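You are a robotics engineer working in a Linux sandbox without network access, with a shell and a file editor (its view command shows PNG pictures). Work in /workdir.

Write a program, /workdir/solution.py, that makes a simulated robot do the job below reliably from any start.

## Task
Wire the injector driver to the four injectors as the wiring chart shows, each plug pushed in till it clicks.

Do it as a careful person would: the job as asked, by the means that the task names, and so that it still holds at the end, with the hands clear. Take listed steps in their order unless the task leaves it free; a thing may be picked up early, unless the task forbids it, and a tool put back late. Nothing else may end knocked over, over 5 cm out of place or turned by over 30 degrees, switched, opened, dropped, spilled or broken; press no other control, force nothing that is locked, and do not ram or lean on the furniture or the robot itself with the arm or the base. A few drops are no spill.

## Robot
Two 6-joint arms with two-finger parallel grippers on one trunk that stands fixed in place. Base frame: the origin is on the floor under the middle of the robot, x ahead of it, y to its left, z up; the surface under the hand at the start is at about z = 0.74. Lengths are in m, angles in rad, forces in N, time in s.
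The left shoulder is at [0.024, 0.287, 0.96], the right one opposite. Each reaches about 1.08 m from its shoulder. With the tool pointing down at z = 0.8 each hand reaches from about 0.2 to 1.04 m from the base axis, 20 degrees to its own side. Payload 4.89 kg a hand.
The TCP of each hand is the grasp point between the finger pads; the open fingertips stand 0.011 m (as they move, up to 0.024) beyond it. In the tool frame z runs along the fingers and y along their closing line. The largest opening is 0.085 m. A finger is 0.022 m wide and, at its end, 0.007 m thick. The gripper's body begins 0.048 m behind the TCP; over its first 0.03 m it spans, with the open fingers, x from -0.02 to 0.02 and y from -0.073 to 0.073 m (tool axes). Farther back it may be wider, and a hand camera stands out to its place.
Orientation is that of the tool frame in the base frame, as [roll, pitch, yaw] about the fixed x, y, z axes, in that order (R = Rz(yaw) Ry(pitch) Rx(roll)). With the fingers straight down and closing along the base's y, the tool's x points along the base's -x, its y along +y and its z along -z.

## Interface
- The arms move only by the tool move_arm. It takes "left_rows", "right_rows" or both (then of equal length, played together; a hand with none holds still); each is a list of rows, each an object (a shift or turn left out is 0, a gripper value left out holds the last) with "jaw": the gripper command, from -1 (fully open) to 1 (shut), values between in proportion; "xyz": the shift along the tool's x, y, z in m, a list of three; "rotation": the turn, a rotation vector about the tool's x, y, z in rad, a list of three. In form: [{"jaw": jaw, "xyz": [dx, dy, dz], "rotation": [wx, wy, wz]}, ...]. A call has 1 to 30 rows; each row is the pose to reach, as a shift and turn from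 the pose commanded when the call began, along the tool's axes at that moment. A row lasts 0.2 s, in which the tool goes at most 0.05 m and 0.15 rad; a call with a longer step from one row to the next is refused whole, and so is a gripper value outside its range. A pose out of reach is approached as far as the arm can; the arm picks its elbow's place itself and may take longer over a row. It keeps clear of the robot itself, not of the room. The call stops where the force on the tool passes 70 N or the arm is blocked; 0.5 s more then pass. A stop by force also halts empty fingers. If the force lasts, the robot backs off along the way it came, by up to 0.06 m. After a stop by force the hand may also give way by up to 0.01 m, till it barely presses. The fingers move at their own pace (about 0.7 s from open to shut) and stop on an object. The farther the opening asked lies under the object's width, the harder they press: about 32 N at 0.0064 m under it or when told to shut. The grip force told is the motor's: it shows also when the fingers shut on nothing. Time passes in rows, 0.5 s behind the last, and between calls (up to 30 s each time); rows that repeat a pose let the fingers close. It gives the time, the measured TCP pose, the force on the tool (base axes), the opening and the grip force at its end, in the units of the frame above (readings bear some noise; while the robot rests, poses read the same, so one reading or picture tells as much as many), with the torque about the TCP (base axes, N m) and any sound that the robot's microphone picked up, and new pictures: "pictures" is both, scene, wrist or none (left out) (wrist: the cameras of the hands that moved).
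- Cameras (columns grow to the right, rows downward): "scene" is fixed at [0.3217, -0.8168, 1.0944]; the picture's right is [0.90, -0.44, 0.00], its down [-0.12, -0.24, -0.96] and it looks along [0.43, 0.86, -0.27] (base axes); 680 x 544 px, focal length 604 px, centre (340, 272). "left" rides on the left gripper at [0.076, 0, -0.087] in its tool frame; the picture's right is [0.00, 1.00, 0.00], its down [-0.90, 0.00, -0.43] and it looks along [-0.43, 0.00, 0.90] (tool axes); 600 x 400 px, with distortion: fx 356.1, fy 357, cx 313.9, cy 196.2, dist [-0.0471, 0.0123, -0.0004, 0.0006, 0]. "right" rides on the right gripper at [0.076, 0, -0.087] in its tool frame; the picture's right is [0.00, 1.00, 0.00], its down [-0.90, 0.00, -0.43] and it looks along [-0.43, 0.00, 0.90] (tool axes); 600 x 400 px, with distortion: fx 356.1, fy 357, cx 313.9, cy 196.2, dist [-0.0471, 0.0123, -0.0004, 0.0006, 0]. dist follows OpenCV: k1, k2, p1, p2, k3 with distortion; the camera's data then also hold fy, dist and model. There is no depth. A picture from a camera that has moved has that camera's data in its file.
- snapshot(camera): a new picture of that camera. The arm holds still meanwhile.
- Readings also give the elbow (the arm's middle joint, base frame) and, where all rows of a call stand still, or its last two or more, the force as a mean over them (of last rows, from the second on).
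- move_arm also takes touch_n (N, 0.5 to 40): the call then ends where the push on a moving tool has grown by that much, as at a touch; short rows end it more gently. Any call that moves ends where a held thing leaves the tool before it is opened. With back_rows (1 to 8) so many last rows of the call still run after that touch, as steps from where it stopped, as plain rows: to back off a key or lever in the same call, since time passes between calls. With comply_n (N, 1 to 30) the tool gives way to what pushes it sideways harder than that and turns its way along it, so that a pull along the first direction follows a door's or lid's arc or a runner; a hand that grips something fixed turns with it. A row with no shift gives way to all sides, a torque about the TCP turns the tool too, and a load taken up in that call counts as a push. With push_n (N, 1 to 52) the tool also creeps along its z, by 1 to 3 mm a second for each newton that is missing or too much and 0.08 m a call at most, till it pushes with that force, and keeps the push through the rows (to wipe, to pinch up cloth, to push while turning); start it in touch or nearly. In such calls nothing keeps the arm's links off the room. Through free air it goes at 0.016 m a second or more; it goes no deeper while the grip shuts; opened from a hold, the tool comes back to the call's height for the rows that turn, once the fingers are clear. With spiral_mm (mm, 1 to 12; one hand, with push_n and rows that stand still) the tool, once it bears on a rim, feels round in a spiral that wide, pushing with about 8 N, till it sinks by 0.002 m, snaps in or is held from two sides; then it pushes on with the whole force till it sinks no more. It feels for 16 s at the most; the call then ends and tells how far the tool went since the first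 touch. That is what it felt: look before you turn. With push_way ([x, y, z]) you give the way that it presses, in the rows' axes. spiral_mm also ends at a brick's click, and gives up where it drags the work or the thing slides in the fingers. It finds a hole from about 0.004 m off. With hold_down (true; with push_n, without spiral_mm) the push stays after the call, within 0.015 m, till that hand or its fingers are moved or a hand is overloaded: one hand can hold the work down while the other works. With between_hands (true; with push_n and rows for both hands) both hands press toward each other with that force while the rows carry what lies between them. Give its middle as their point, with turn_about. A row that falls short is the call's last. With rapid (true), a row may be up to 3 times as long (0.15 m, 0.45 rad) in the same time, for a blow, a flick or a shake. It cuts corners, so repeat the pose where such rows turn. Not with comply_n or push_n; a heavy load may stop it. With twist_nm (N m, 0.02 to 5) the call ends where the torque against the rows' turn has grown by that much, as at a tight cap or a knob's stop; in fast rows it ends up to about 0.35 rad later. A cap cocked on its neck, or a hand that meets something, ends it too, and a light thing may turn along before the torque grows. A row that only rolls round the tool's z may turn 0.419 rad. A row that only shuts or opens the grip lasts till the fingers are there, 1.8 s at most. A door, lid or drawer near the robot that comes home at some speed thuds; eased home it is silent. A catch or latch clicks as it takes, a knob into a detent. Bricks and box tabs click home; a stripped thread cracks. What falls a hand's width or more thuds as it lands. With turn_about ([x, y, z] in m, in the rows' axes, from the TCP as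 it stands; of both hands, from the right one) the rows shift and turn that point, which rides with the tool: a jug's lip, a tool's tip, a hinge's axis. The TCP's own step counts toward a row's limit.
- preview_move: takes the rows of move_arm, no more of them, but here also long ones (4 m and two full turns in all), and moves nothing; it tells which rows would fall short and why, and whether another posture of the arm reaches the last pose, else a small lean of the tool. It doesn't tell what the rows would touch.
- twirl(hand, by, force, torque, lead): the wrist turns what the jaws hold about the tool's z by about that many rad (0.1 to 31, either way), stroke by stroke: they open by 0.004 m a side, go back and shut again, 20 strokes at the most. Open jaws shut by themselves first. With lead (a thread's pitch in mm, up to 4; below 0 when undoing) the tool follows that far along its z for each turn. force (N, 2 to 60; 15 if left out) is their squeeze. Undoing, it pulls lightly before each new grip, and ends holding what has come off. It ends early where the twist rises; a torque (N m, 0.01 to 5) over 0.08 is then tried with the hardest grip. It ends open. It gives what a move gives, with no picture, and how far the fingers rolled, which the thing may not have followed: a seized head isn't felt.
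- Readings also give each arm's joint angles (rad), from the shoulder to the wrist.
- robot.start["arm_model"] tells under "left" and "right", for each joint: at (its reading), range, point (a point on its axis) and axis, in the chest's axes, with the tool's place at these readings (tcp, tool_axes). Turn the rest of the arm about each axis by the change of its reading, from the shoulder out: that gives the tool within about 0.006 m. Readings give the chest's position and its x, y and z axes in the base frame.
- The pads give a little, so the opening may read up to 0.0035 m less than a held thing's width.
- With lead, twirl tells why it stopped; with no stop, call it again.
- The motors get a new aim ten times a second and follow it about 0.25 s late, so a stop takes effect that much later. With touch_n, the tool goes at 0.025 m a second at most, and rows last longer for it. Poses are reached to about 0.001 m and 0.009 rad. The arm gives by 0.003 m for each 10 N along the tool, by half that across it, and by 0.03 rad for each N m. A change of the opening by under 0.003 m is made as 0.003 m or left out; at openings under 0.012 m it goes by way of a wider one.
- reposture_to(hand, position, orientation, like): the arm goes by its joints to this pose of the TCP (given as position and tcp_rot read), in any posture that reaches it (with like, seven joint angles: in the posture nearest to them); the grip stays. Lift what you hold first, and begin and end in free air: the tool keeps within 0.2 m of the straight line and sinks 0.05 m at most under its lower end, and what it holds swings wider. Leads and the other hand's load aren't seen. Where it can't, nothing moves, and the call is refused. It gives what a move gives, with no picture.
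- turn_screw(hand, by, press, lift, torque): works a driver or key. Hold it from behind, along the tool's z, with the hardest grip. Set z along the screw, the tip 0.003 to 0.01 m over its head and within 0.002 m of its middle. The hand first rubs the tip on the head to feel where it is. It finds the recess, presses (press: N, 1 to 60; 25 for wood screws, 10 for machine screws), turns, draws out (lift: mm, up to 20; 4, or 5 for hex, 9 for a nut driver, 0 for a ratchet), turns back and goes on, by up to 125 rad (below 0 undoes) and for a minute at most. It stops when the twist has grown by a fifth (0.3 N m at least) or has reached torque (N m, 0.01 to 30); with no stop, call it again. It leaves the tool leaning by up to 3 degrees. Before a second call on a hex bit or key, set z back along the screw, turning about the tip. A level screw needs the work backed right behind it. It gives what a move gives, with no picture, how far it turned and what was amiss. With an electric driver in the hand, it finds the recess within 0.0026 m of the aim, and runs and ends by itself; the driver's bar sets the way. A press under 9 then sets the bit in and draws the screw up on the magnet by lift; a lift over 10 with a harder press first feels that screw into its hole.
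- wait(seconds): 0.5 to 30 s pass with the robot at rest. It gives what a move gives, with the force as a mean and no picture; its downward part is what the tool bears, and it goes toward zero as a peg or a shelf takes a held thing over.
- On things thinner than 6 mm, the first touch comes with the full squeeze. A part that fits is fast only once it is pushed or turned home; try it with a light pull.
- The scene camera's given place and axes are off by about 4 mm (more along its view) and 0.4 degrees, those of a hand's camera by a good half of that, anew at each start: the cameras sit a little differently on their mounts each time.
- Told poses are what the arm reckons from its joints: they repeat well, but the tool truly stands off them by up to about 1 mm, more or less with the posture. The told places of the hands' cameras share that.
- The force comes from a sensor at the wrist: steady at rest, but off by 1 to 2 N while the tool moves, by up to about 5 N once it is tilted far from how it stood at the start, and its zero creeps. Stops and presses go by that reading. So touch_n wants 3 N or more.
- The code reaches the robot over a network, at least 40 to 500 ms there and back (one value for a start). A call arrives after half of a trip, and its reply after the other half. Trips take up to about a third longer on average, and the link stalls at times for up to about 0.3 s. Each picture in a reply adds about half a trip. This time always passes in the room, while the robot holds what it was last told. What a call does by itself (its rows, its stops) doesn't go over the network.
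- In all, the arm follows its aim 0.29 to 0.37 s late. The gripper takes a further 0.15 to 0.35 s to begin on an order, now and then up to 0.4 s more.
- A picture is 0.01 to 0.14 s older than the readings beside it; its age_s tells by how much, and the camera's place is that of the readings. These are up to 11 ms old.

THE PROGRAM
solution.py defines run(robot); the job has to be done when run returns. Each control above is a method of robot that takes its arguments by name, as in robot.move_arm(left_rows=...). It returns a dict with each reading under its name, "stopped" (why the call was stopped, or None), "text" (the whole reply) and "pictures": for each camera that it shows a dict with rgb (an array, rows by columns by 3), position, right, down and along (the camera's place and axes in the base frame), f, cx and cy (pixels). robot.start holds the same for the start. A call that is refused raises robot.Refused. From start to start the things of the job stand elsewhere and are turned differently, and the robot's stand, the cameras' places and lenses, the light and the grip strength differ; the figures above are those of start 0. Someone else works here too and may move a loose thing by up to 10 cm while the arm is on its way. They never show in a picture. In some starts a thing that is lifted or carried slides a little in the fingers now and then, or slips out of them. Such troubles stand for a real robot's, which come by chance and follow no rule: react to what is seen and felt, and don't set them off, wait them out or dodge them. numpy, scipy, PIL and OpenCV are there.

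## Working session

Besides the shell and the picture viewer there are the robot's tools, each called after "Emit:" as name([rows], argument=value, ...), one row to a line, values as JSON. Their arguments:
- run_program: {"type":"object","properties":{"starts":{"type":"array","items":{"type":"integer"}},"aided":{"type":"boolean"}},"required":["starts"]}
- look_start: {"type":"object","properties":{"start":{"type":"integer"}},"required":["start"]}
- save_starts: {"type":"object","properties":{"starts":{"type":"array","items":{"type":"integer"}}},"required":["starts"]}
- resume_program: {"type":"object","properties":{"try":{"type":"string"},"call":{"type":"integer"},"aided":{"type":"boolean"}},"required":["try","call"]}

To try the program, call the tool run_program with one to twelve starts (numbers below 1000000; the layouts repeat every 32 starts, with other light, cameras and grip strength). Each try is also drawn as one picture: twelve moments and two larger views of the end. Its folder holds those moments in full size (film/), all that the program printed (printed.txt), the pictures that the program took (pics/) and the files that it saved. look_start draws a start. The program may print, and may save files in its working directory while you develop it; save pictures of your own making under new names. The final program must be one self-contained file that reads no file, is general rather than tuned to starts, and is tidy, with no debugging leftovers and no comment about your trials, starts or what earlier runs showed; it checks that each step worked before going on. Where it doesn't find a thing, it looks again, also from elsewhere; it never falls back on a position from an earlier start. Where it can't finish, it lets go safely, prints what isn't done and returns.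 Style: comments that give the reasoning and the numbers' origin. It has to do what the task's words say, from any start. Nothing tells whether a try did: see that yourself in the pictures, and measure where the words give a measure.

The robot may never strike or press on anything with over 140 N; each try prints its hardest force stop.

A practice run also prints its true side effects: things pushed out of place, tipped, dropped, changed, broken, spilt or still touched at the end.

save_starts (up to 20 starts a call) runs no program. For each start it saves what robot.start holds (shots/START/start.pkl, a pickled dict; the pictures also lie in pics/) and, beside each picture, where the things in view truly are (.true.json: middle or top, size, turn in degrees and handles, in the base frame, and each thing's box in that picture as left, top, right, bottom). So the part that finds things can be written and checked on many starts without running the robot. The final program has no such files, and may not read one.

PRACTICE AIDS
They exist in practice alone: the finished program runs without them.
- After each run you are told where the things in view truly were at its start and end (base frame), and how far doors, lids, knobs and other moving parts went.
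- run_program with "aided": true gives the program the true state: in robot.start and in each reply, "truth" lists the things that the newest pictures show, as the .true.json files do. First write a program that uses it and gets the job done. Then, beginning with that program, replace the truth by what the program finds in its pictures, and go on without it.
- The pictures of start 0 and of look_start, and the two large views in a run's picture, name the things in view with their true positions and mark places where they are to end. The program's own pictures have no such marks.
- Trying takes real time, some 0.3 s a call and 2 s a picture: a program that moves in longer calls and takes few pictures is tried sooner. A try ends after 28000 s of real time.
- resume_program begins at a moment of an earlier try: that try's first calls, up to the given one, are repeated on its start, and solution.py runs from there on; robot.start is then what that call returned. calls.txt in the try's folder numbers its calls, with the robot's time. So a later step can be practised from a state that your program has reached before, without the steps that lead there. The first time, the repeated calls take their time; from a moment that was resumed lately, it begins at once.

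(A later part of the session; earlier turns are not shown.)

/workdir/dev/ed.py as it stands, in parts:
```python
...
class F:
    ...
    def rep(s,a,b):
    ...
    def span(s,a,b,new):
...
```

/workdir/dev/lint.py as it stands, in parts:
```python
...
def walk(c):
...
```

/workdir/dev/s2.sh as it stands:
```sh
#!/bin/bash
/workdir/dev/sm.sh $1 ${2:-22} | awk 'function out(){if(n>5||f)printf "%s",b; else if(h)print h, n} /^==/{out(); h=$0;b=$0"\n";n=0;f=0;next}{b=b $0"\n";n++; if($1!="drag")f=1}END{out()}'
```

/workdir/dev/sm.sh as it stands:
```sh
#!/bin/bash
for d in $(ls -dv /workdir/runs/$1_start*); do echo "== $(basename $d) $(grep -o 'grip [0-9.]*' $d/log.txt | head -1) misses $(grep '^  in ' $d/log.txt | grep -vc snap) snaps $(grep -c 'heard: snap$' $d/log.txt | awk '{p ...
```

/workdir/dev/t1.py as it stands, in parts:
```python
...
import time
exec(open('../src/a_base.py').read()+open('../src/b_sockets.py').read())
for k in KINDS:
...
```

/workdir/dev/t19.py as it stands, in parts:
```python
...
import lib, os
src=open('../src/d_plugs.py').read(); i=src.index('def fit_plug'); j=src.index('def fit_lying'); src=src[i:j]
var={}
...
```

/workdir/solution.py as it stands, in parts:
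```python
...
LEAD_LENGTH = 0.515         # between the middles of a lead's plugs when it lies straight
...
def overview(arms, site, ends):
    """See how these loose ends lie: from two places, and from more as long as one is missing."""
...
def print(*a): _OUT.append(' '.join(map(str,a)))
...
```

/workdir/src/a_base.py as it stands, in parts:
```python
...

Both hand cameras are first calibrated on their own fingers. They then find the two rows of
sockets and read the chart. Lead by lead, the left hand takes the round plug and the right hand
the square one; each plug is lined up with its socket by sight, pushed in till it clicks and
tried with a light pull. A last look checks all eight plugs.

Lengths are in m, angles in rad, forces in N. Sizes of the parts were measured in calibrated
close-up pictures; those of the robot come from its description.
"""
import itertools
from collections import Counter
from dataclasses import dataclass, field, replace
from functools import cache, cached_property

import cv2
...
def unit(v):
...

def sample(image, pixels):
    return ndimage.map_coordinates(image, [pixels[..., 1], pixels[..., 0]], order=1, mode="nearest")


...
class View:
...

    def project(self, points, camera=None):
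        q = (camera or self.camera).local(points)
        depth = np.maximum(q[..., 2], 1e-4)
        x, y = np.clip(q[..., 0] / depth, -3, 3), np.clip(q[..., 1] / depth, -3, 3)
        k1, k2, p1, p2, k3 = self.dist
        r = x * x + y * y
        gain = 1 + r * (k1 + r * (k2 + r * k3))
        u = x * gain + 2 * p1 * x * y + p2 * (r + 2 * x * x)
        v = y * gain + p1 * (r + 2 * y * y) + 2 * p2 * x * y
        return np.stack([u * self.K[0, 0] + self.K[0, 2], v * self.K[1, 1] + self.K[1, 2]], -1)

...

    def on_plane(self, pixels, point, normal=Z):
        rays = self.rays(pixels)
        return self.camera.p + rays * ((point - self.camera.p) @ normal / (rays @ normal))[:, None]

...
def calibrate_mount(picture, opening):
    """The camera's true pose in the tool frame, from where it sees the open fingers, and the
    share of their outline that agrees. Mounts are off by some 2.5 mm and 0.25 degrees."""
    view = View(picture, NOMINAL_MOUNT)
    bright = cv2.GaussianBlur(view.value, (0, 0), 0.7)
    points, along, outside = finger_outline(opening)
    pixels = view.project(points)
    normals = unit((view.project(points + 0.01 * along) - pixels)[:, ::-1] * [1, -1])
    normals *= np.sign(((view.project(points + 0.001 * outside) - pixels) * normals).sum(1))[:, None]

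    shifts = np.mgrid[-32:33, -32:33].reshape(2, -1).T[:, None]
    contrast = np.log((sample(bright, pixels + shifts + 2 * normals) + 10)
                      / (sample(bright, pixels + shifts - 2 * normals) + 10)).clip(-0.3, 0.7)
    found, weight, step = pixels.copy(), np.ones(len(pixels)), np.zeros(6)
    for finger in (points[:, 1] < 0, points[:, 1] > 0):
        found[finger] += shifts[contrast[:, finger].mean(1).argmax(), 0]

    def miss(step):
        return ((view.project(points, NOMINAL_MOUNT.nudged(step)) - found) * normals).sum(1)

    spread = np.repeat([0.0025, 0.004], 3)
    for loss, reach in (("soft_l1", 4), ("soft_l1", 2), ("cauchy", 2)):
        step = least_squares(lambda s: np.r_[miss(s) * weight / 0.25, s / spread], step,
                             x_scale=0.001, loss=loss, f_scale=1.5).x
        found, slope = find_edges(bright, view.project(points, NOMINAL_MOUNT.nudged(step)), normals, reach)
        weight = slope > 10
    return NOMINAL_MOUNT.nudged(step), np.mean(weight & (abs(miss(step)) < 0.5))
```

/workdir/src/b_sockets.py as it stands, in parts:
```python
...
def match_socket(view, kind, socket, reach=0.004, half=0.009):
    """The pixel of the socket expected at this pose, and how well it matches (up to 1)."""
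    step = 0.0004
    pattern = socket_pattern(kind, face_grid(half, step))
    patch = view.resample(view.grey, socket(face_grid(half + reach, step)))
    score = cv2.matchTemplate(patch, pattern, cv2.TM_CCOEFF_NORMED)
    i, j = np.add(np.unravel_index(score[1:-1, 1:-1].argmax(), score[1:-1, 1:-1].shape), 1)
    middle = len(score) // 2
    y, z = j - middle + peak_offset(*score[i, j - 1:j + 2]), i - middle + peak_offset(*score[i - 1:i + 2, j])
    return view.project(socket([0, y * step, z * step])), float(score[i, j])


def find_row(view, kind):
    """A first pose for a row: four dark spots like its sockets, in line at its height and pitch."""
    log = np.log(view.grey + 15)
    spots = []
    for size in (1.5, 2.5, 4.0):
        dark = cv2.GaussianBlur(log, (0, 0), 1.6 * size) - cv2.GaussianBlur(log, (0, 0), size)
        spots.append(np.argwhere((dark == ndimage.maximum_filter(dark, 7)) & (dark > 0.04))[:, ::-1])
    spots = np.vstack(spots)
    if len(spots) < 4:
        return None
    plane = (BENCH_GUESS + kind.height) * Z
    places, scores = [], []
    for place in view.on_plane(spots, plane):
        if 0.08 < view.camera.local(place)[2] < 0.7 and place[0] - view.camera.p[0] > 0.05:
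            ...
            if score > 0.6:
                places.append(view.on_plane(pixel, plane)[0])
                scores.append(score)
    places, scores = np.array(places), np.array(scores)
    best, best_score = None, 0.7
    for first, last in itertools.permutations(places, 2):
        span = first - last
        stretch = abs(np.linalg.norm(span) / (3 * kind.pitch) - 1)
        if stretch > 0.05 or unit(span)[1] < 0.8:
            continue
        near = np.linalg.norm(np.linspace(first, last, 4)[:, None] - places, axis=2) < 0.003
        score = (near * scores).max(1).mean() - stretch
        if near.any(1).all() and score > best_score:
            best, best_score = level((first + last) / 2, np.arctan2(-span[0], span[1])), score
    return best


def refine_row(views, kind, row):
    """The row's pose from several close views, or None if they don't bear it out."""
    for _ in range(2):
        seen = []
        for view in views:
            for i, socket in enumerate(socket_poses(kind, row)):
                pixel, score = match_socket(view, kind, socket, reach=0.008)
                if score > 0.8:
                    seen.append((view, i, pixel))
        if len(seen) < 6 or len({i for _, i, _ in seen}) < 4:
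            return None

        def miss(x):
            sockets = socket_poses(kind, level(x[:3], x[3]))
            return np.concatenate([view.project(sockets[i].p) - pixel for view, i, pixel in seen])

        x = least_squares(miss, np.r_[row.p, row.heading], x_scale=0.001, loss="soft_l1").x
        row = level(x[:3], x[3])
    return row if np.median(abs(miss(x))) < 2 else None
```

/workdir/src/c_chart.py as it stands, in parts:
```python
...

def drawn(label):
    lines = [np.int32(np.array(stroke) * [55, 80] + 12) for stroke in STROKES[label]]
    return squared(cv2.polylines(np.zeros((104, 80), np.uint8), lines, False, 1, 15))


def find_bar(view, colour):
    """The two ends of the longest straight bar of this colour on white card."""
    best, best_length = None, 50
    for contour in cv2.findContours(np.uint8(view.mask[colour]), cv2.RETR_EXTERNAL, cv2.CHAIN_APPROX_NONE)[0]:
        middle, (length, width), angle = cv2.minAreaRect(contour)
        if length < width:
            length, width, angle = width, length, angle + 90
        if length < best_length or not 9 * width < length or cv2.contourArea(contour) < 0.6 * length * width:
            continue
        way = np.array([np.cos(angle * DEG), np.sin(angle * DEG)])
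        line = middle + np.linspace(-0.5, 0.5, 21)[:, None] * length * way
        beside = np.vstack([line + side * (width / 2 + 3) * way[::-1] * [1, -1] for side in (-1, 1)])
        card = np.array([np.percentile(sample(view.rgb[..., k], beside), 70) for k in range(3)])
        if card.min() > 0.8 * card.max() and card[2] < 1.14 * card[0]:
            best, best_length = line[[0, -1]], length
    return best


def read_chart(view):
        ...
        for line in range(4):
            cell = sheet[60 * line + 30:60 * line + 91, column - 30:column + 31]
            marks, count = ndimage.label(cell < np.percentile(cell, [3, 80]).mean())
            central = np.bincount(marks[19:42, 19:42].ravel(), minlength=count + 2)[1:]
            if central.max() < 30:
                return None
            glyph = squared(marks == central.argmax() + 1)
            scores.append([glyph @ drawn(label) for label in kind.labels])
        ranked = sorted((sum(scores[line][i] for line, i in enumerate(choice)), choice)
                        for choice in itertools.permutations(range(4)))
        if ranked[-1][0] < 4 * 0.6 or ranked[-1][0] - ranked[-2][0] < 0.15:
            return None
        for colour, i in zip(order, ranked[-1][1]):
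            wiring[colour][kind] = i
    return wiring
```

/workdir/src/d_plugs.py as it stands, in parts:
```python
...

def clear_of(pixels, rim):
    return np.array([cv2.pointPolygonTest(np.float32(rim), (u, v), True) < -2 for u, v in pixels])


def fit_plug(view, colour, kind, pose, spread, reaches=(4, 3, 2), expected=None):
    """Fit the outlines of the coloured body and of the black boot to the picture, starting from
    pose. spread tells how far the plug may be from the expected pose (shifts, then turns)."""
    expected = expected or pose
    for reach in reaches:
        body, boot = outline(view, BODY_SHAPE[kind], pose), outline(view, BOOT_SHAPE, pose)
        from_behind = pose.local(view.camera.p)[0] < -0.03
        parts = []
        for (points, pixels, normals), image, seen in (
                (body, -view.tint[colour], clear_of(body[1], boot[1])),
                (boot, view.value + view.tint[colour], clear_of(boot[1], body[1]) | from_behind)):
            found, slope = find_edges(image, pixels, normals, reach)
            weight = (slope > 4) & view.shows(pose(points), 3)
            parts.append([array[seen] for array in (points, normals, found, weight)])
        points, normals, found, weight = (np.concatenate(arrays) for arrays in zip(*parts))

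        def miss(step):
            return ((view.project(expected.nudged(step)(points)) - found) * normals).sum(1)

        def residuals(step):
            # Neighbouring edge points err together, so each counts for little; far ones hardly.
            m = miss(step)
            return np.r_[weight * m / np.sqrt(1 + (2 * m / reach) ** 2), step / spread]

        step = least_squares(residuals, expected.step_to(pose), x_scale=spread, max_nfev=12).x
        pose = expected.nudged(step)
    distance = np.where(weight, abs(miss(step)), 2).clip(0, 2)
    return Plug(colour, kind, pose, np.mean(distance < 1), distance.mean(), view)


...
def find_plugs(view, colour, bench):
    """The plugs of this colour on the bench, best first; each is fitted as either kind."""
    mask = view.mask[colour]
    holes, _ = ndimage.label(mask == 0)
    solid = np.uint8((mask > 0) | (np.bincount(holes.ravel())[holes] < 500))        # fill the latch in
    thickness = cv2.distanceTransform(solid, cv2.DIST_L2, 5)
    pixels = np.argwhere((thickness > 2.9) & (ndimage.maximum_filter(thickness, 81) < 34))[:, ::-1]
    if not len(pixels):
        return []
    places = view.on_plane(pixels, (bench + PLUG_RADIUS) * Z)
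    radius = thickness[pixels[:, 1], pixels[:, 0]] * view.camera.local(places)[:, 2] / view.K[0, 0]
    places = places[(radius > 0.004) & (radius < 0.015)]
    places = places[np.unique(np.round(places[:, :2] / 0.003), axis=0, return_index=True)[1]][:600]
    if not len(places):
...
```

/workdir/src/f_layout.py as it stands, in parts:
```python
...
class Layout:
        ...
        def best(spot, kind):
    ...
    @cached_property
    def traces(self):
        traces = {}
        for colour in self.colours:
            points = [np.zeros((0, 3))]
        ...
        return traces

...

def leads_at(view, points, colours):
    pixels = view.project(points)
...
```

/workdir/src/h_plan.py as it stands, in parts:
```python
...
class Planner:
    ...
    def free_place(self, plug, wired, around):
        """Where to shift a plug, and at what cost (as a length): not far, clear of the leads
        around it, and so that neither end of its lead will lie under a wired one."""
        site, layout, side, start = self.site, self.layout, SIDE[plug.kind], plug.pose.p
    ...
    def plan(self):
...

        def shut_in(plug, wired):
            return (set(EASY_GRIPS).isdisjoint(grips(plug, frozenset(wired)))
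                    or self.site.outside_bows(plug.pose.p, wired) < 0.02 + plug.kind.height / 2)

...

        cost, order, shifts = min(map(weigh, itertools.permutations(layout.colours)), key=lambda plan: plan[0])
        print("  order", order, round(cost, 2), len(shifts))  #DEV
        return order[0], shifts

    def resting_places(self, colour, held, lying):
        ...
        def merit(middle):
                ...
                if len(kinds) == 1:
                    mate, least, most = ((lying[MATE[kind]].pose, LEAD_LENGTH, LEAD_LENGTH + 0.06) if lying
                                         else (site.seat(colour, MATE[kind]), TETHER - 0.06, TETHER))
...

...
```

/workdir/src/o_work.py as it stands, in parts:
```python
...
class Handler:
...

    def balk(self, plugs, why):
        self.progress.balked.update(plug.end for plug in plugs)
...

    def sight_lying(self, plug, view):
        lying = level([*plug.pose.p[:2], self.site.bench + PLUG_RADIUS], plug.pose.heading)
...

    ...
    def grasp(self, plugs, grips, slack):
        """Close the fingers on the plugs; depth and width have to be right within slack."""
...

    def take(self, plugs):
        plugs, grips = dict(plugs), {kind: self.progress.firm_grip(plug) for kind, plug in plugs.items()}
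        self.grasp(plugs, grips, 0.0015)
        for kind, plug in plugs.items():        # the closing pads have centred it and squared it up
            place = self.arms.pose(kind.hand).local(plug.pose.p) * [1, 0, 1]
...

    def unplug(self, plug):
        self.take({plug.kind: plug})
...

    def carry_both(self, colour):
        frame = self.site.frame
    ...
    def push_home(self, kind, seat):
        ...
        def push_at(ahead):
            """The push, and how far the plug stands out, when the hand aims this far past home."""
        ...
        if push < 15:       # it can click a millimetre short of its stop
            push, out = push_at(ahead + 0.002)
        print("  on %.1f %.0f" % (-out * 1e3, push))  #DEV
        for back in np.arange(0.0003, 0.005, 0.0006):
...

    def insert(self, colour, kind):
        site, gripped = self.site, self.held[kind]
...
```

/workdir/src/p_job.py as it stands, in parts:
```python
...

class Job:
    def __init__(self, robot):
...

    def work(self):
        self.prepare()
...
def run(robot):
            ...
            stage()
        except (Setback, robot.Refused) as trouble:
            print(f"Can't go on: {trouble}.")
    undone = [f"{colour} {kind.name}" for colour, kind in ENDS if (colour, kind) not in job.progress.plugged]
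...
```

```bash
cd /workdir/dev; python - <<'EOF'
from ed import F
def doc(f, head, text):
    "add a docstring under a def/class line"
    assert f.t.count(head+'\n')==1,(head,f.t.count(head+'\n'))
    ind=' '*(len(head)-len(head.lstrip())+4)
    f.rep(head+'\n', head+'\n'+ind+'"""'+text.replace('\n','\n'+ind)+'"""\n')
a=F('a_base.py')
a.span('Both hand cameras are first','"""\nimport','''Both hand cameras are first calibrated on their own fingers. They then find the two rows of
sockets and read the chart. Lead by lead, upper ones first, the left hand takes the round plug
and the right hand the square one; each plug is lined up with its socket by sight, pushed in till
it clicks and tried with a light pull. A plug that can't be taken where it lies is shifted first.

Every step begins with a new look at the plugs that are in and at those on the bench. So after a
slip or any other setback the hands only have to put down what they hold and look again, and the
job ends only when all eight plugs are seen to be home.

Lengths are in m, angles in rad, forces in N. Sizes and colours of the parts were measured in
calibrated close-up pictures and their forces with the wrist sensor; the figures of the robot
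come from its description.
''')
doc(a,'def sample(image, pixels):',"The image's values at these pixels (column, row), interpolated.")
doc(a,'    def project(self, points, camera=None):',"The pixels of points in space, by OpenCV's model of the lens.")
doc(a,'    def on_plane(self, pixels, point, normal=Z):',"Where the rays of these pixels meet the plane through point.")
a.rep('''    shifts = np.mgrid[-32:33''','''    # First each finger as a whole: so near the lens, three times the mount's error is 32 pixels.
    shifts = np.mgrid[-32:33''')
b=F('b_sockets.py')
b.rep('''how well it matches (up to 1)."""
    step = 0.0004
''','''how well it matches (up to 1). It is
    sought within reach, by a pattern that spans half to each side."""
    step = 0.0004       # about a pixel in the closest views
''')
b.rep('''    for size in (1.5, 2.5, 4.0):
''','''    for size in (1.5, 2.5, 4.0):        # in pixels, for sockets from 0.7 down to 0.2 m off
''')
b.rep('''        if stretch > 0.05 or unit(span)[1] < 0.8:
''','''        if stretch > 0.05 or unit(span)[1] < 0.8:       # 5 % is a good 10 mm of error in height
''')
b.rep('''        if len(seen) < 6 or len({i for _, i, _ in seen}) < 4:
''','''        if len(seen) < 6 or len({i for _, i, _ in seen}) < 4:       # all four, and two of them twice
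''')
c=F('c_chart.py')
doc(c,'def drawn(label):',"A label in bold print, as squared gives it.")
c.rep('''        if card.min() > 0.8 * card.max() and card[2] < 1.14 * card[0]:
''','''        if card.min() > 0.8 * card.max() and card[2] < 1.14 * card[0]:      # halfway to the bench's blue
''')
c.rep('''        ranked = sorted((sum''','''        # Each label comes once. The best reading has to be a fair match and clearly the best.
        ranked = sorted((sum''')
d=F('d_plugs.py')
doc(d,'def clear_of(pixels, rim):',"Which pixels lie far enough outside another outline for their edge to show.")
d.rep('''spread tells how far the plug may be from the expected pose (shifts, then turns)."""''','''spread tells how far the plug may be from the expected pose (shifts, then turns), and
    reaches how many pixels off edges are sought in each round. A plug in plain view gets a quality
    over 0.8 and one between the fingers over 0.55; chance edges give about 0.3."""''')
d.rep('''    thickness = cv2.distanceTransform''','''    # Look where the colour is thicker than a lead, and no thicker than twice a plug.
    thickness = cv2.distanceTransform''')
f=F('f_layout.py')
doc(f,'    def traces(self):',"The ground plan of each lead, as points 2 mm apart.")
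doc(f,'def leads_at(view, points, colours):',"Whether a lead of these colours shows at each point.")
h=F('h_plan.py')
h.rep('''so that neither end of its lead will lie under a wired one."""''','''so that neither end of its lead will lie under a wired one. Room that is
        missing (30 mm for the fingers) weighs ten times as much as way, or more."""''')
h.rep('''        def shut_in(plug, wired):
''','''        def shut_in(plug, wired):       # a bow hinders the hand the more, the higher it hangs
''')
w=F('o_work.py')
doc(w,'    def balk(self, plugs, why):',"Give up on taking these plugs where they lie.")
doc(w,'    def sight_lying(self, plug, view):',"The plug as a closer view shows it. Someone may have moved it since the overview.")
doc(w,'    def take(self, plugs):',"Take the plugs (by kind) in the grip that they are plugged in with.")
doc(w,'    def unplug(self, plug):',"Draw a plug straight out of its socket, and keep hold of it.")
doc(w,'    def carry_both(self, colour):',"Bring a lead before its injector, over the wired ones; the round end waits aside.")
doc(w,'    def insert(self, colour, kind):',"Plug a held end in. It is sighted before each try, since a push may slide it in the grip.")
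w.rep('''        self.grasp(plugs, grips, 0.0015)
''','''        self.grasp(plugs, grips, 0.0015)        # a lead caught with the plug would add three times that
''')
j=F('p_job.py')
doc(j,'class Job:',"The order of the work, and what to do after a setback.")
j.rep('''after a setback."""
    def __init__''','''after a setback."""

    def __init__''')
doc(j,'    def work(self):',"Go on till all plugs are seen home. One that stands proud is drawn and plugged in again.")
j.rep('''        except (Setback, robot.Refused) as trouble:
''','''        except Exception as trouble:        # whatever stops the work, the hands still let go
''')
h.rep('LEAD_LENGTH, LEAD_LENGTH + 0.06)','LEAD_LENGTH, LEAD_LENGTH + 0.04)')
h.rep('''        cost, order, shifts = min(map(weigh''','''        _, order, shifts = min(map(weigh''')
h.rep('round(cost, 2), len(shifts))','round(_, 2), len(shifts))')
w.rep('''            push, out = push_at(ahead + 0.002)
        print("  on %.1f %.0f" % (-out * 1e3, push))''','''            _, out = push_at(ahead + 0.002)
        print("  on %.1f" % (-out * 1e3))''')
EOF
cd ..; ./build.sh final; wc solution.py; python - <<'EOF'
# unused local variables
import ast
t=ast.parse(open('/workdir/solution.py').read())
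for f in ast.walk(t):
    if isinstance(f,ast.FunctionDef):
        st={n.id for n in ast.walk(f) if isinstance(n,ast.Name) and isinstance(n.ctx,ast.Store)}|{a.arg for a in f.args.args}
        ld={n.id for n in ast.walk(f) if isinstance(n,ast.Name) and isinstance(n.ctx,ast.Load)}
        if st-ld-{'_','self'}: print(f.name,st-ld-{'_','self'})
EOF
grep -n 'print(' solution.py; cp solution.py old/final_a.py; ./build.sh
```

```text
 1675 10641 85973 solution.py
1662:                print(f"Once more with the {self.colour} lead: {setback}.")
1673:            print(f"Can't go on: {trouble}.")
1675:    print(f"Not plugged in: {', '.join(undone)}." if undone else "All eight plugs have clicked and are home.")
```

Emit:
run_program(starts=[133,134,135,136,137,138,139,140,141,142,143,144])

```text
start 133: the program ran to its end; ended at 575 s after 416 calls; force stops 0; side effects: none; picture: runs/027_start133/film.png
truly, at the start (base frame, m): red injector lead middle [0.826, -0.266, 0.743]; red round plug middle [0.827, -0.012, 0.748], turned -9.0 degrees; red square plug middle [0.823, -0.52, 0.748], turned 176.0 degrees; yellow injector lead middle [0.692, -0.25, 0.744]; yellow round plug middle [0.645, 0.003, 0.748], turned 15.0 degrees; yellow square plug middle [0.722, -0.505, 0.748], turned -174.0 degrees; green injector lead middle [0.84, -0.104, 0.744]; green round plug middle [0.852, 0.153, 0.748], turned -4.0 degrees; green square plug middle [0.815, -0.358, 0.748], turned 175.0 degrees; blue injector lead middle [0.667, -0.164, 0.743]; blue round plug middle [0.663, 0.093, 0.748], turned 1.0 degrees; blue square plug middle [0.671, -0.421, 0.748], turned -179.0 degrees
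truly, at the end (base frame, m): red injector lead middle [0.746, -0.091, 0.785]; red round plug middle [0.851, 0.052, 0.785], turned -90.0 degrees; red square plug middle [0.851, -0.229, 0.868], turned -90.0 degrees; yellow injector lead middle [0.757, -0.168, 0.794]; yellow round plug middle [0.851, 0.004, 0.785], turned -90.0 degrees; yellow square plug middle [0.851, -0.337, 0.868], turned -91.0 degrees; green injector lead middle [0.759, -0.224, 0.795]; green round plug middle [0.851, -0.044, 0.785], turned -90.0 degrees; green square plug middle [0.851, -0.391, 0.868], turned -91.0 degrees; blue injector lead middle [0.73, -0.193, 0.788]; blue round plug middle [0.851, -0.092, 0.785], turned -90.0 degrees; blue square plug middle [0.851, -0.283, 0.868], turned -90.0 degrees; small drive hub middle [0.805, -0.765, 0.759], turned -90.0 degrees; large pilot ring middle [0.895, -0.765, 0.751], turned -90.0 degrees; seal tin middle [0.715, -0.83, 0.753], turned -90.0 degrees; large drive hub middle [0.805, -0.865, 0.761], turned -90.0 degrees
All eight plugs have clicked and are home. | cpu 27

start 134: the program ran to its end; ended at 445 s after 359 calls; force stops 0; side effects: none; picture: runs/027_start134/film.png
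truly, at the start (base frame, m): red injector lead middle [0.65, -0.089, 0.743]; red round plug middle [0.612, 0.166, 0.748], turned 8.0 degrees; red square plug middle [0.688, -0.343, 0.748], turned -172.0 degrees; yellow injector lead middle [0.669, 0.057, 0.743]; yellow round plug middle [0.626, 0.31, 0.748], turned 12.0 degrees; yellow square plug middle [0.719, -0.194, 0.748], turned -165.0 degrees; green injector lead middle [0.722, -0.076, 0.744]; green round plug middle [0.667, 0.172, 0.748], turned 9.0 degrees; green square plug middle [0.764, -0.324, 0.748], turned -178.0 degrees; blue injector lead middle [0.575, 0.027, 0.743]; blue round plug middle [0.537, 0.282, 0.748], turned 8.0 degrees; blue square plug middle [0.613, -0.227, 0.748], turned -172.0 degrees; yellow inlet cap middle [0.683, 0.565, 0.749], turned -90.0 degrees
truly, at the end (base frame, m): red injector lead middle [0.646, 0.059, 0.785]; red round plug middle [0.751, 0.202, 0.785], turned -90.0 degrees; red square plug middle [0.751, -0.079, 0.868], turned -90.0 degrees; yellow injector lead middle [0.658, -0.017, 0.794]; yellow round plug middle [0.751, 0.154, 0.785], turned -90.0 degrees; yellow square plug middle [0.751, -0.187, 0.868], turned -91.0 degrees; green injector lead middle [0.659, -0.074, 0.793]; green round plug middle [0.751, 0.106, 0.785], turned -89.0 degrees; green square plug middle [0.751, -0.241, 0.868], turned -90.0 degrees; blue injector lead middle [0.63, -0.043, 0.788]; blue round plug middle [0.751, 0.058, 0.785], turned -90.0 degrees; blue square plug middle [0.751, -0.133, 0.868], turned -90.0 degrees; small drive hub middle [0.705, -0.615, 0.759], turned -90.0 degrees; large pilot ring middle [0.795, -0.615, 0.751], turned -90.0 degrees; seal tin middle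 [0.615, -0.68, 0.753], turned -90.0 degrees; large drive hub middle [0.705, -0.715, 0.761], turned -90.0 degrees
All eight plugs have clicked and are home. | cpu 25

start 135: the program ran to its end; ended at 422 s after 305 calls; force stops 0; side effects: none; picture: runs/027_start135/film.png
truly, at the start (base frame, m): red injector lead middle [0.759, 0.063, 0.743]; red round plug middle [0.774, 0.32, 0.748], turned -4.0 degrees; red square plug middle [0.734, -0.191, 0.748], turned 173.0 degrees; yellow injector lead middle [0.682, -0.051, 0.743]; yellow round plug middle [0.639, 0.202, 0.748], turned 7.0 degrees; yellow square plug middle [0.728, -0.303, 0.748], turned -172.0 degrees; green injector lead middle [0.696, 0.016, 0.746]; green round plug middle [0.65, 0.262, 0.748], turned 0.0 degrees; green square plug middle [0.79, -0.22, 0.748], turned -163.0 degrees; blue injector lead middle [0.693, 0.043, 0.744]; blue round plug middle [0.725, 0.297, 0.748], turned -2.0 degrees; blue square plug middle [0.67, -0.211, 0.748], turned -175.0 degrees
truly, at the end (base frame, m): red injector lead middle [0.747, 0.059, 0.784]; red round plug middle [0.851, 0.202, 0.785], turned -90.0 degrees; red square plug middle [0.851, -0.079, 0.868], turned -90.0 degrees; yellow injector lead middle [0.753, -0.017, 0.802]; yellow round plug middle [0.851, 0.154, 0.785], turned -90.0 degrees; yellow square plug middle [0.851, -0.187, 0.868], turned -90.0 degrees; green injector lead middle [0.759, -0.074, 0.795]; green round plug middle [0.851, 0.106, 0.785], turned -90.0 degrees; green square plug middle [0.851, -0.241, 0.868], turned -90.0 degrees; blue injector lead middle [0.732, -0.042, 0.786]; blue round plug middle [0.851, 0.058, 0.785], turned -90.0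 degrees; blue square plug middle [0.851, -0.133, 0.868], turned -90.0 degrees; small drive hub middle [0.805, -0.615, 0.759], turned -90.0 degrees; large pilot ring middle [0.895, -0.615, 0.751], turned -90.0 degrees; seal tin middle [0.715, -0.68, 0.753], turned -90.0 degrees; large drive hub middle [0.805, -0.715, 0.761], turned -90.0 degrees
All eight plugs have clicked and are home. | cpu 18

start 136: the program ran to its end; ended at 727 s after 487 calls; force stops 2, the hardest at 70 N; side effects: none; picture: runs/027_start136/film.png
truly, at the start (base frame, m): red injector lead middle [0.783, 0.008, 0.744]; red round plug middle [0.733, 0.26, 0.748], turned 11.0 degrees; red square plug middle [0.828, -0.243, 0.748], turned -175.0 degrees; yellow injector lead middle [0.644, -0.116, 0.743]; yellow round plug middle [0.645, 0.141, 0.748], turned 0.0 degrees; yellow square plug middle [0.643, -0.373, 0.748], turned 180.0 degrees; green injector lead middle [0.802, -0.055, 0.743]; green round plug middle [0.8, 0.202, 0.748], turned 3.0 degrees; green square plug middle [0.789, -0.312, 0.748], turned 175.0 degrees; blue injector lead middle [0.77, -0.202, 0.743]; blue round plug middle [0.709, 0.048, 0.748], turned 14.0 degrees; blue square plug middle [0.83, -0.452, 0.748], turned -167.0 degrees
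truly, at the end (base frame, m): red injector lead middle [0.746, 0.006, 0.783]; red round plug middle [0.851, 0.152, 0.785], turned -89.0 degrees; red square plug middle [0.851, -0.129, 0.868], turned -90.0 degrees; yellow injector lead middle [0.754, -0.067, 0.8]; yellow round plug middle [0.851, 0.104, 0.785], turned -90.0 degrees; yellow square plug middle [0.851, -0.237, 0.868], turned -90.0 degrees; green injector lead middle [0.752, -0.122, 0.803]; green round plug middle [0.851, 0.055, 0.785], turned -88.0 degrees; green square plug middle [0.851, -0.291, 0.868], turned -91.0 degrees; blue injector lead middle [0.732, -0.094, 0.785]; blue round plug middle [0.851, 0.008, 0.785], turned -90.0 degrees; blue square plug middle [0.851, -0.183, 0.868], turned -90.0 degrees; small drive hub middle [0.805, -0.665, 0.759], turned -90.0 degrees; large pilot ring middle [0.895, -0.665, 0.751], turned -90.0 degrees; seal tin middle [0.715, -0.73, 0.753], turned -90.0 degrees; large drive hub middle [0.805, -0.765, 0.761], turned -90.0 degrees
All eight plugs have clicked and are home. | cpu 33

start 137: the program ran to its end; ended at 416 s after 326 calls; force stops 0; side effects: none; picture: runs/027_start137/film.png
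truly, at the start (base frame, m): red injector lead middle [0.682, -0.013, 0.743]; red round plug middle [0.618, 0.236, 0.748], turned 14.0 degrees; red square plug middle [0.757, -0.259, 0.748], turned -160.0 degrees; yellow injector lead middle [0.626, -0.156, 0.743]; yellow round plug middle [0.609, 0.101, 0.748], turned 4.0 degrees; yellow square plug middle [0.642, -0.413, 0.748], turned -176.0 degrees; green injector lead middle [0.755, -0.048, 0.743]; green round plug middle [0.698, 0.204, 0.748], turned 13.0 degrees; green square plug middle [0.81, -0.298, 0.748], turned -167.0 degrees; blue injector lead middle [0.743, -0.147, 0.744]; blue round plug middle [0.765, 0.11, 0.748], turned -5.0 degrees; blue square plug middle [0.729, -0.403, 0.748], turned -180.0 degrees
truly, at the end (base frame, m): red injector lead middle [0.746, -0.042, 0.784]; red round plug middle [0.851, 0.102, 0.785], turned -90.0 degrees; red square plug middle [0.851, -0.179, 0.868], turned -90.0 degrees; yellow injector lead middle [0.753, -0.117, 0.802]; yellow round plug middle [0.851, 0.054, 0.785], turned -90.0 degrees; yellow square plug middle [0.851, -0.287, 0.868], turned -90.0 degrees; green injector lead middle [0.753, -0.173, 0.805]; green round plug middle [0.851, 0.006, 0.785], turned -90.0 degrees; green square plug middle [0.851, -0.341, 0.868], turned -91.0 degrees; blue injector lead middle [0.732, -0.143, 0.785]; blue round plug middle [0.851, -0.042, 0.785], turned -90.0 degrees; blue square plug middle [0.851, -0.233, 0.868], turned -90.0 degrees; small drive hub middle [0.805, -0.715, 0.759], turned -90.0 degrees; large pilot ring middle [0.895, -0.715, 0.751], turned -90.0 degrees; seal tin middle [0.715, -0.78, 0.753], turned -90.0 degrees; large drive hub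 middle [0.805, -0.815, 0.761], turned -90.0 degrees
All eight plugs have clicked and are home. | cpu 23

start 138: the program ran to its end; ended at 464 s after 366 calls; force stops 0; side effects: none; picture: runs/027_start138/film.png
truly, at the start (base frame, m): red injector lead middle [0.82, -0.146, 0.743]; red round plug middle [0.839, 0.111, 0.748], turned -4.0 degrees; red square plug middle [0.802, -0.403, 0.748], turned 176.0 degrees; yellow injector lead middle [0.65, -0.083, 0.743]; yellow round plug middle [0.658, 0.174, 0.748], turned -2.0 degrees; yellow square plug middle [0.641, -0.34, 0.748], turned 178.0 degrees; green injector lead middle [0.764, -0.039, 0.743]; green round plug middle [0.754, 0.219, 0.748], turned 2.0 degrees; green square plug middle [0.775, -0.295, 0.748], turned -178.0 degrees; blue injector lead middle [0.701, -0.12, 0.743]; blue round plug middle [0.712, 0.137, 0.748], turned -2.0 degrees; blue square plug middle [0.692, -0.377, 0.748], turned 178.0 degrees; yellow inlet cap middle [0.783, 0.515, 0.749], turned -90.0 degrees
truly, at the end (base frame, m): red injector lead middle [0.747, 0.009, 0.784]; red round plug middle [0.851, 0.152, 0.785], turned -90.0 degrees; red square plug middle [0.851, -0.129, 0.868], turned -90.0 degrees; yellow injector lead middle [0.757, -0.068, 0.794]; yellow round plug middle [0.851, 0.104, 0.785], turned -90.0 degrees; yellow square plug middle [0.851, -0.237, 0.868], turned -91.0 degrees; green injector lead middle [0.759, -0.124, 0.794]; green round plug middle [0.851, 0.056, 0.785], turned -90.0 degrees; blue injector lead middle [0.73, -0.093, 0.788]; blue round plug middle [0.851, 0.008, 0.785], turned -90.0 degrees; blue square plug middle [0.851, -0.183, 0.868],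 turned -90.0 degrees; yellow inlet cap middle [0.783, 0.515, 0.749], turned -90.0 degrees; small drive hub middle [0.805, -0.665, 0.759], turned -90.0 degrees; brass restrictor middle [0.858, 0.539, 0.757], turned -90.0 degrees; red outlet cap middle [0.725, 0.57, 0.752], turned -90.0 degrees; large pilot ring middle [0.895, -0.665, 0.751], turned -90.0 degrees
All eight plugs have clicked and are home. | cpu 21

start 139: the program ran to its end; ended at 603 s after 394 calls; force stops 0; side effects: none; picture: runs/027_start139/film.png
truly, at the start (base frame, m): red injector lead middle [0.734, 0.09, 0.744]; red round plug middle [0.784, 0.342, 0.748], turned -7.0 degrees; red square plug middle [0.679, -0.161, 0.748], turned 170.0 degrees; yellow injector lead middle [0.611, 0.049, 0.743]; yellow round plug middle [0.626, 0.306, 0.748], turned -3.0 degrees; yellow square plug middle [0.596, -0.207, 0.748], turned 177.0 degrees; green injector lead middle [0.728, -0.015, 0.745]; green round plug middle [0.752, 0.241, 0.749], turned -5.0 degrees; green square plug middle [0.704, -0.27, 0.748], turned 171.0 degrees; blue injector lead middle [0.678, 0.011, 0.743]; blue round plug middle [0.696, 0.267, 0.748], turned -4.0 degrees; blue square plug middle [0.66, -0.246, 0.748], turned 176.0 degrees
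truly, at the end (base frame, m): red injector lead middle [0.701, 0.057, 0.783]; red round plug middle [0.801, 0.202, 0.785], turned -90.0 degrees; red square plug middle [0.801, -0.079, 0.868], turned -90.0 degrees; yellow injector lead middle [0.706, -0.017, 0.797]; yellow round plug middle [0.801, 0.154, 0.785], turned -90.0 degrees; yellow square plug middle [0.801, -0.187, 0.868], turned -91.0 degrees; green injector lead middle [0.715, -0.067, 0.806]; green round plug middle [0.801, 0.106, 0.785], turned -90.0 degrees; green square plug middle [0.801, -0.241, 0.868], turned -90.0 degrees; blue injector lead middle [0.68, -0.043, 0.79]; blue round plug middle [0.801, 0.058, 0.785], turned -90.0 degrees; blue square plug middle [0.801, -0.133, 0.868], turned -90.0 degrees; yellow inlet cap middle [0.733, 0.565, 0.749], turned -90.0 degrees; small drive hub middle [0.755, -0.615, 0.759], turned -90.0 degrees; brass restrictor middle [0.808, 0.589, 0.757], turned -90.0 degrees; red outlet cap middle [0.675, 0.62, 0.752], turned -90.0 degrees
All eight plugs have clicked and are home. | cpu 29

start 140: the program ran to its end; ended at 761 s after 467 calls; force stops 0; side effects: none; picture: runs/027_start140/film.png
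truly, at the start (base frame, m): red injector lead middle [0.768, 0.048, 0.743]; red round plug middle [0.76, 0.298, 0.748], turned -7.0 degrees; red square plug middle [0.708, -0.178, 0.748], turned 138.0 degrees; yellow injector lead middle [0.724, -0.111, 0.743]; yellow round plug middle [0.816, 0.075, 0.748], turned -68.0 degrees; yellow square plug middle [0.729, -0.353, 0.748], turned 169.0 degrees; green injector lead middle [0.805, 0.005, 0.743]; green round plug middle [0.822, 0.262, 0.748], turned -4.0 degrees; green square plug middle [0.787, -0.251, 0.748], turned 176.0 degrees; blue injector lead middle [0.635, 0.074, 0.743]; blue round plug middle [0.654, 0.33, 0.748], turned -4.0 degrees; blue square plug middle [0.617, -0.183, 0.748], turned 176.0 degrees
truly, at the end (base frame, m): red injector lead middle [0.749, 0.053, 0.781]; red round plug middle [0.851, 0.202, 0.785], turned -90.0 degrees; red square plug middle [0.851, -0.079, 0.868], turned -90.0 degrees; yellow injector lead middle [0.756, -0.02, 0.794]; yellow round plug middle [0.851, 0.153, 0.785], turned -89.0 degrees; yellow square plug middle [0.851, -0.187, 0.868], turned -91.0 degrees; green injector lead middle [0.756, -0.073, 0.8]; green round plug middle [0.851, 0.106, 0.785], turned -90.0 degrees; green square plug middle [0.851, -0.241, 0.868], turned -91.0 degrees; blue injector lead middle [0.731, -0.044, 0.787]; blue round plug middle [0.851, 0.058, 0.784], turned -90.0 degrees; blue square plug middle [0.851, -0.133, 0.868], turned -90.0 degrees; yellow inlet cap middle [0.783, 0.565, 0.749], turned -90.0 degrees; small drive hub middle [0.805, -0.615, 0.759], turned -90.0 degrees; brass restrictor middle [0.858, 0.589, 0.757], turned -90.0 degrees; red outlet cap middle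 [0.725, 0.62, 0.752], turned -90.0 degrees
All eight plugs have clicked and are home. | cpu 37

start 141: the program ran to its end; ended at 419 s after 339 calls; force stops 0; side effects: none; picture: runs/027_start141/film.png
truly, at the start (base frame, m): red injector lead middle [0.689, -0.105, 0.743]; red round plug middle [0.692, 0.153, 0.748], turned -1.0 degrees; red square plug middle [0.686, -0.362, 0.748], turned 179.0 degrees; yellow injector lead middle [0.577, -0.145, 0.743]; yellow round plug middle [0.595, 0.112, 0.748], turned -4.0 degrees; yellow square plug middle [0.558, -0.402, 0.748], turned 176.0 degrees; green injector lead middle [0.772, -0.16, 0.743]; green round plug middle [0.791, 0.097, 0.748], turned -4.0 degrees; green square plug middle [0.753, -0.416, 0.748], turned 176.0 degrees; blue injector lead middle [0.724, -0.236, 0.743]; blue round plug middle [0.712, 0.021, 0.748], turned 3.0 degrees; blue square plug middle [0.736, -0.493, 0.748], turned -177.0 degrees; yellow inlet cap middle [0.733, 0.415, 0.749], turned -90.0 degrees; red outlet cap middle [0.675, 0.47, 0.752], turned -90.0 degrees; brass restrictor middle [0.808, 0.439, 0.757], turned -90.0 degrees; red outlet cap middle [0.733, 0.47, 0.752], turned -90.0 degrees
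truly, at the end (base frame, m): red injector lead middle [0.696, -0.09, 0.785]; red round plug middle [0.801, 0.052, 0.785], turned -90.0 degrees; red square plug middle [0.801, -0.229, 0.868], turned -90.0 degrees; yellow injector lead middle [0.703, -0.167, 0.801]; yellow round plug middle [0.801, 0.004, 0.785], turned -90.0 degrees; yellow square plug middle [0.801, -0.337, 0.868], turned -90.0 degrees; green injector lead middle [0.704, -0.223, 0.801]; green round plug middle [0.801, -0.044, 0.785], turned -90.0 degrees; green square plug middle [0.801, -0.391, 0.867], turned -90.0 degrees; blue injector lead middle [0.683, -0.197, 0.783]; blue round plug middle [0.801, -0.092, 0.785], turned -90.0 degrees; blue square plug middle [0.801, -0.283, 0.868], turned -90.0 degrees; yellow inlet cap middle [0.733, 0.415, 0.749], turned -90.0 degrees; small drive hub middle [0.755, -0.765, 0.759], turned -90.0 degrees; red outlet cap middle [0.675, 0.47, 0.752], turned -90.0 degrees; large pilot ring middle [0.845, -0.765, 0.751], turned -90.0 degrees
All eight plugs have clicked and are home. | cpu 20

start 142: the program ran to its end; ended at 479 s after 332 calls; force stops 0; side effects: none; picture: runs/027_start142/film.png
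truly, at the start (base frame, m): red injector lead middle [0.719, -0.007, 0.743]; red round plug middle [0.71, 0.251, 0.748], turned 2.0 degrees; red square plug middle [0.729, -0.264, 0.748], turned -178.0 degrees; yellow injector lead middle [0.607, -0.013, 0.743]; yellow round plug middle [0.605, 0.245, 0.748], turned 1.0 degrees; yellow square plug middle [0.609, -0.27, 0.748], turned -180.0 degrees; green injector lead middle [0.801, -0.084, 0.743]; green round plug middle [0.829, 0.172, 0.748], turned -6.0 degrees; green square plug middle [0.773, -0.34, 0.748], turned 174.0 degrees; blue injector lead middle [0.684, -0.126, 0.743]; blue round plug middle [0.692, 0.131, 0.748], turned -2.0 degrees; blue square plug middle [0.676, -0.383, 0.748], turned 178.0 degrees
truly, at the end (base frame, m): red injector lead middle [0.746, -0.043, 0.784]; red round plug middle [0.851, 0.102, 0.785], turned -90.0 degrees; red square plug middle [0.851, -0.179, 0.868], turned -90.0 degrees; yellow injector lead middle [0.753, -0.115, 0.801]; yellow round plug middle [0.851, 0.054, 0.785], turned -90.0 degrees; yellow square plug middle [0.851, -0.287, 0.868], turned -91.0 degrees; green injector lead middle [0.753, -0.171, 0.807]; green round plug middle [0.851, 0.006, 0.785], turned -90.0 degrees; green square plug middle [0.851, -0.341, 0.868], turned -91.0 degrees; blue injector lead middle [0.729, -0.141, 0.794]; blue round plug middle [0.851, -0.042, 0.785], turned -90.0 degrees; blue square plug middle [0.851, -0.233, 0.868], turned -90.0 degrees; yellow inlet cap middle [0.783, 0.465, 0.749], turned -90.0 degrees; small drive hub middle [0.805, -0.715, 0.759], turned -90.0 degrees; brass restrictor middle [0.858, 0.489, 0.757], turned -90.0 degrees; red outlet cap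 middle [0.725, 0.52, 0.752], turned -90.0 degrees
All eight plugs have clicked and are home. | cpu 20

start 143: the program ran to its end; ended at 405 s after 324 calls; force stops 0; side effects: none; picture: runs/027_start143/film.png
truly, at the start (base frame, m): red injector lead middle [0.738, -0.251, 0.743]; red round plug middle [0.73, 0.007, 0.748], turned 2.0 degrees; red square plug middle [0.746, -0.507, 0.748], turned -178.0 degrees; yellow injector lead middle [0.515, -0.207, 0.743]; yellow round plug middle [0.511, 0.051, 0.748], turned 1.0 degrees; yellow square plug middle [0.518, -0.464, 0.748], turned -179.0 degrees; green injector lead middle [0.64, -0.056, 0.743]; green round plug middle [0.61, 0.2, 0.748], turned 7.0 degrees; green square plug middle [0.669, -0.311, 0.748], turned -173.0 degrees; blue injector lead middle [0.592, -0.192, 0.743]; blue round plug middle [0.614, 0.064, 0.748], turned -5.0 degrees; blue square plug middle [0.569, -0.448, 0.748], turned 175.0 degrees
truly, at the end (base frame, m): red injector lead middle [0.646, -0.091, 0.784]; red round plug middle [0.751, 0.052, 0.785], turned -90.0 degrees; red square plug middle [0.751, -0.229, 0.868], turned -90.0 degrees; yellow injector lead middle [0.653, -0.169, 0.799]; yellow round plug middle [0.751, 0.004, 0.785], turned -89.0 degrees; yellow square plug middle [0.751, -0.337, 0.868], turned -91.0 degrees; green injector lead middle [0.655, -0.222, 0.805]; green round plug middle [0.751, -0.044, 0.785], turned -90.0 degrees; green square plug middle [0.751, -0.391, 0.868], turned -91.0 degrees; blue injector lead middle [0.629, -0.192, 0.793]; blue round plug middle [0.751, -0.092, 0.785], turned -90.0 degrees; blue square plug middle [0.751, -0.283, 0.868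], turned -90.0 degrees; yellow inlet cap middle [0.683, 0.415, 0.749], turned -90.0 degrees; small drive hub middle [0.705, -0.765, 0.759], turned -90.0 degrees; brass restrictor middle [0.758, 0.439, 0.757], turned -90.0 degrees; red outlet cap middle [0.625, 0.47, 0.752], turned -90.0 degrees
All eight plugs have clicked and are home. | cpu 22

start 144: the program ran to its end; ended at 511 s after 380 calls; force stops 0; side effects: none; picture: runs/027_start144/film.png
truly, at the start (base frame, m): red injector lead middle [0.704, 0.115, 0.743]; red round plug middle [0.738, 0.37, 0.748], turned -8.0 degrees; red square plug middle [0.672, -0.14, 0.748], turned 172.0 degrees; yellow injector lead middle [0.561, -0.016, 0.743]; yellow round plug middle [0.566, 0.241, 0.748], turned -1.0 degrees; yellow square plug middle [0.555, -0.273, 0.748], turned 179.0 degrees; green injector lead middle [0.794, 0.109, 0.743]; green round plug middle [0.805, 0.366, 0.748], turned -2.0 degrees; green square plug middle [0.788, -0.147, 0.748], turned -180.0 degrees; blue injector lead middle [0.75, -0.066, 0.743]; blue round plug middle [0.725, 0.19, 0.748], turned 6.0 degrees; blue square plug middle [0.79, -0.32, 0.748], turned -165.0 degrees; small drive hub middle [0.755, -0.565, 0.759], turned -90.0 degrees
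truly, at the end (base frame, m): red injector lead middle [0.694, 0.11, 0.787]; red round plug middle [0.801, 0.252, 0.785], turned -90.0 degrees; red square plug middle [0.801, -0.029, 0.868], turned -90.0 degrees; yellow injector lead middle [0.708, 0.032, 0.792]; yellow round plug middle [0.801, 0.204, 0.785], turned -90.0 degrees; yellow square plug middle [0.801, -0.137, 0.868], turned -91.0 degrees; green injector lead middle [0.709, -0.025, 0.793]; green round plug middle [0.801, 0.156, 0.785], turned -90.0 degrees; green square plug middle [0.801, -0.191, 0.868], turned -90.0 degrees; blue injector lead middle [0.68, 0.006, 0.788]; blue round plug middle [0.801, 0.108, 0.785], turned -90.0 degrees; blue square plug middle [0.801, -0.083, 0.868], turned -90.0 degrees; small drive hub middle [0.755, -0.565, 0.759], turned -90.0 degrees; red outlet cap middle [0.675, 0.67, 0.752], turned -90.0 degrees; large pilot ring middle [0.845, -0.565, 0.751], turned -90.0 degrees; copper seal ring middle [0.852, 0.639, 0.764], turned -90.0 degrees
All eight plugs have clicked and are home. | cpu 26
```

```bash
cd /workdir; dev/s2.sh 027
```

```text
== 027_start133 grip 33.1 misses 0 snaps 8 5
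== 027_start134 grip 38.9 misses 0 snaps 8 3
== 027_start135 grip 29.3 misses 0 snaps 8 1
== 027_start136 grip 34.3 misses 1 snaps 8
drag red square yaw 90 pitch 18 back 0 [ -33. -175.] to [-110. -200.]
drag blue round yaw -90 [-156. 118.] to [-180. 200.]
drag green round yaw -90 [-64. 273.] to [-80. 275.]
drag blue square yaw 90 [ -44. -299.] to [-110. -305.]
drag blue round yaw -90 [-172. 180.] to [-180. 200.]
 #277 t403 grasp !! stopped in row 1 (left hand): the force on the tool passed its limit at 70 N (the readings are from 
SETBACK blue lead: the fingers didn't close on the plug alone.
drag blue round yaw -90 pitch 18 back 0 [-171. 183.] to [-180. 200.]
 #301 t433 grasp !! stopped in row 1 (left hand): the held thing left the tool
SETBACK blue lead: the fingers didn't close on the plug alone.
drag blue round yaw -90 pitch 0 back 0 [-168. 189.] to [-180. 200.]
SETBACK blue lead: the fingers didn't close on the plug alone.
 #326 t465 clear_empty_hands !! stopped in row 1 (left hand): the force on the tool passed its limit at 70 N (the readin
drag blue round yaw 0 pitch 0 back 26 [-169. 191.] to [-170. 215.]
 #382 t549 bring !! stopped in row 4 (right hand): touch
snag
== 027_start137 grip 43.1 misses 0 snaps 8 2
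== 027_start138 grip 25.6 misses 0 snaps 8 3
== 027_start139 grip 39.5 misses 0 snaps 8
drag green round yaw -90 [-62. 261.] to [-80. 260.]
drag red square yaw 90 [-137. -142.] to [-190. -155.]
SETBACK green lead: another lead lies against the plug.
drag green round yaw -90 [-80. 239.] to [-90. 260.]
drag red square yaw 90 [-201. -223.] to [-190. -260.]
== 027_start140 grip 22.2 misses 0 snaps 8
drag yellow round yaw 0 pitch 0 back 26 [-48. 94.] to [-80. 170.]
drag green square yaw 90 [ -79. -233.] to [-110. -260.]
drag red square yaw 90 [-162. -199.] to [-210. -230.]
drag green round yaw -90 [-43. 249.] to [-50. 290.]
roll red False True
drag red square yaw 90 pitch 40 back 0 [-211. -231.] to [-211. -231.]
drag green square yaw 90 [-105. -221.] to [-120. -230.]
drag green round yaw -90 [-49. 279.] to [-60. 290.]
== 027_start141 grip 28.1 misses 0 snaps 8 2
== 027_start142 grip 37.5 misses 0 snaps 8 2
== 027_start143 grip 25.7 misses 0 snaps 8 2
== 027_start144 grip 38.6 misses 0 snaps 8 4
```

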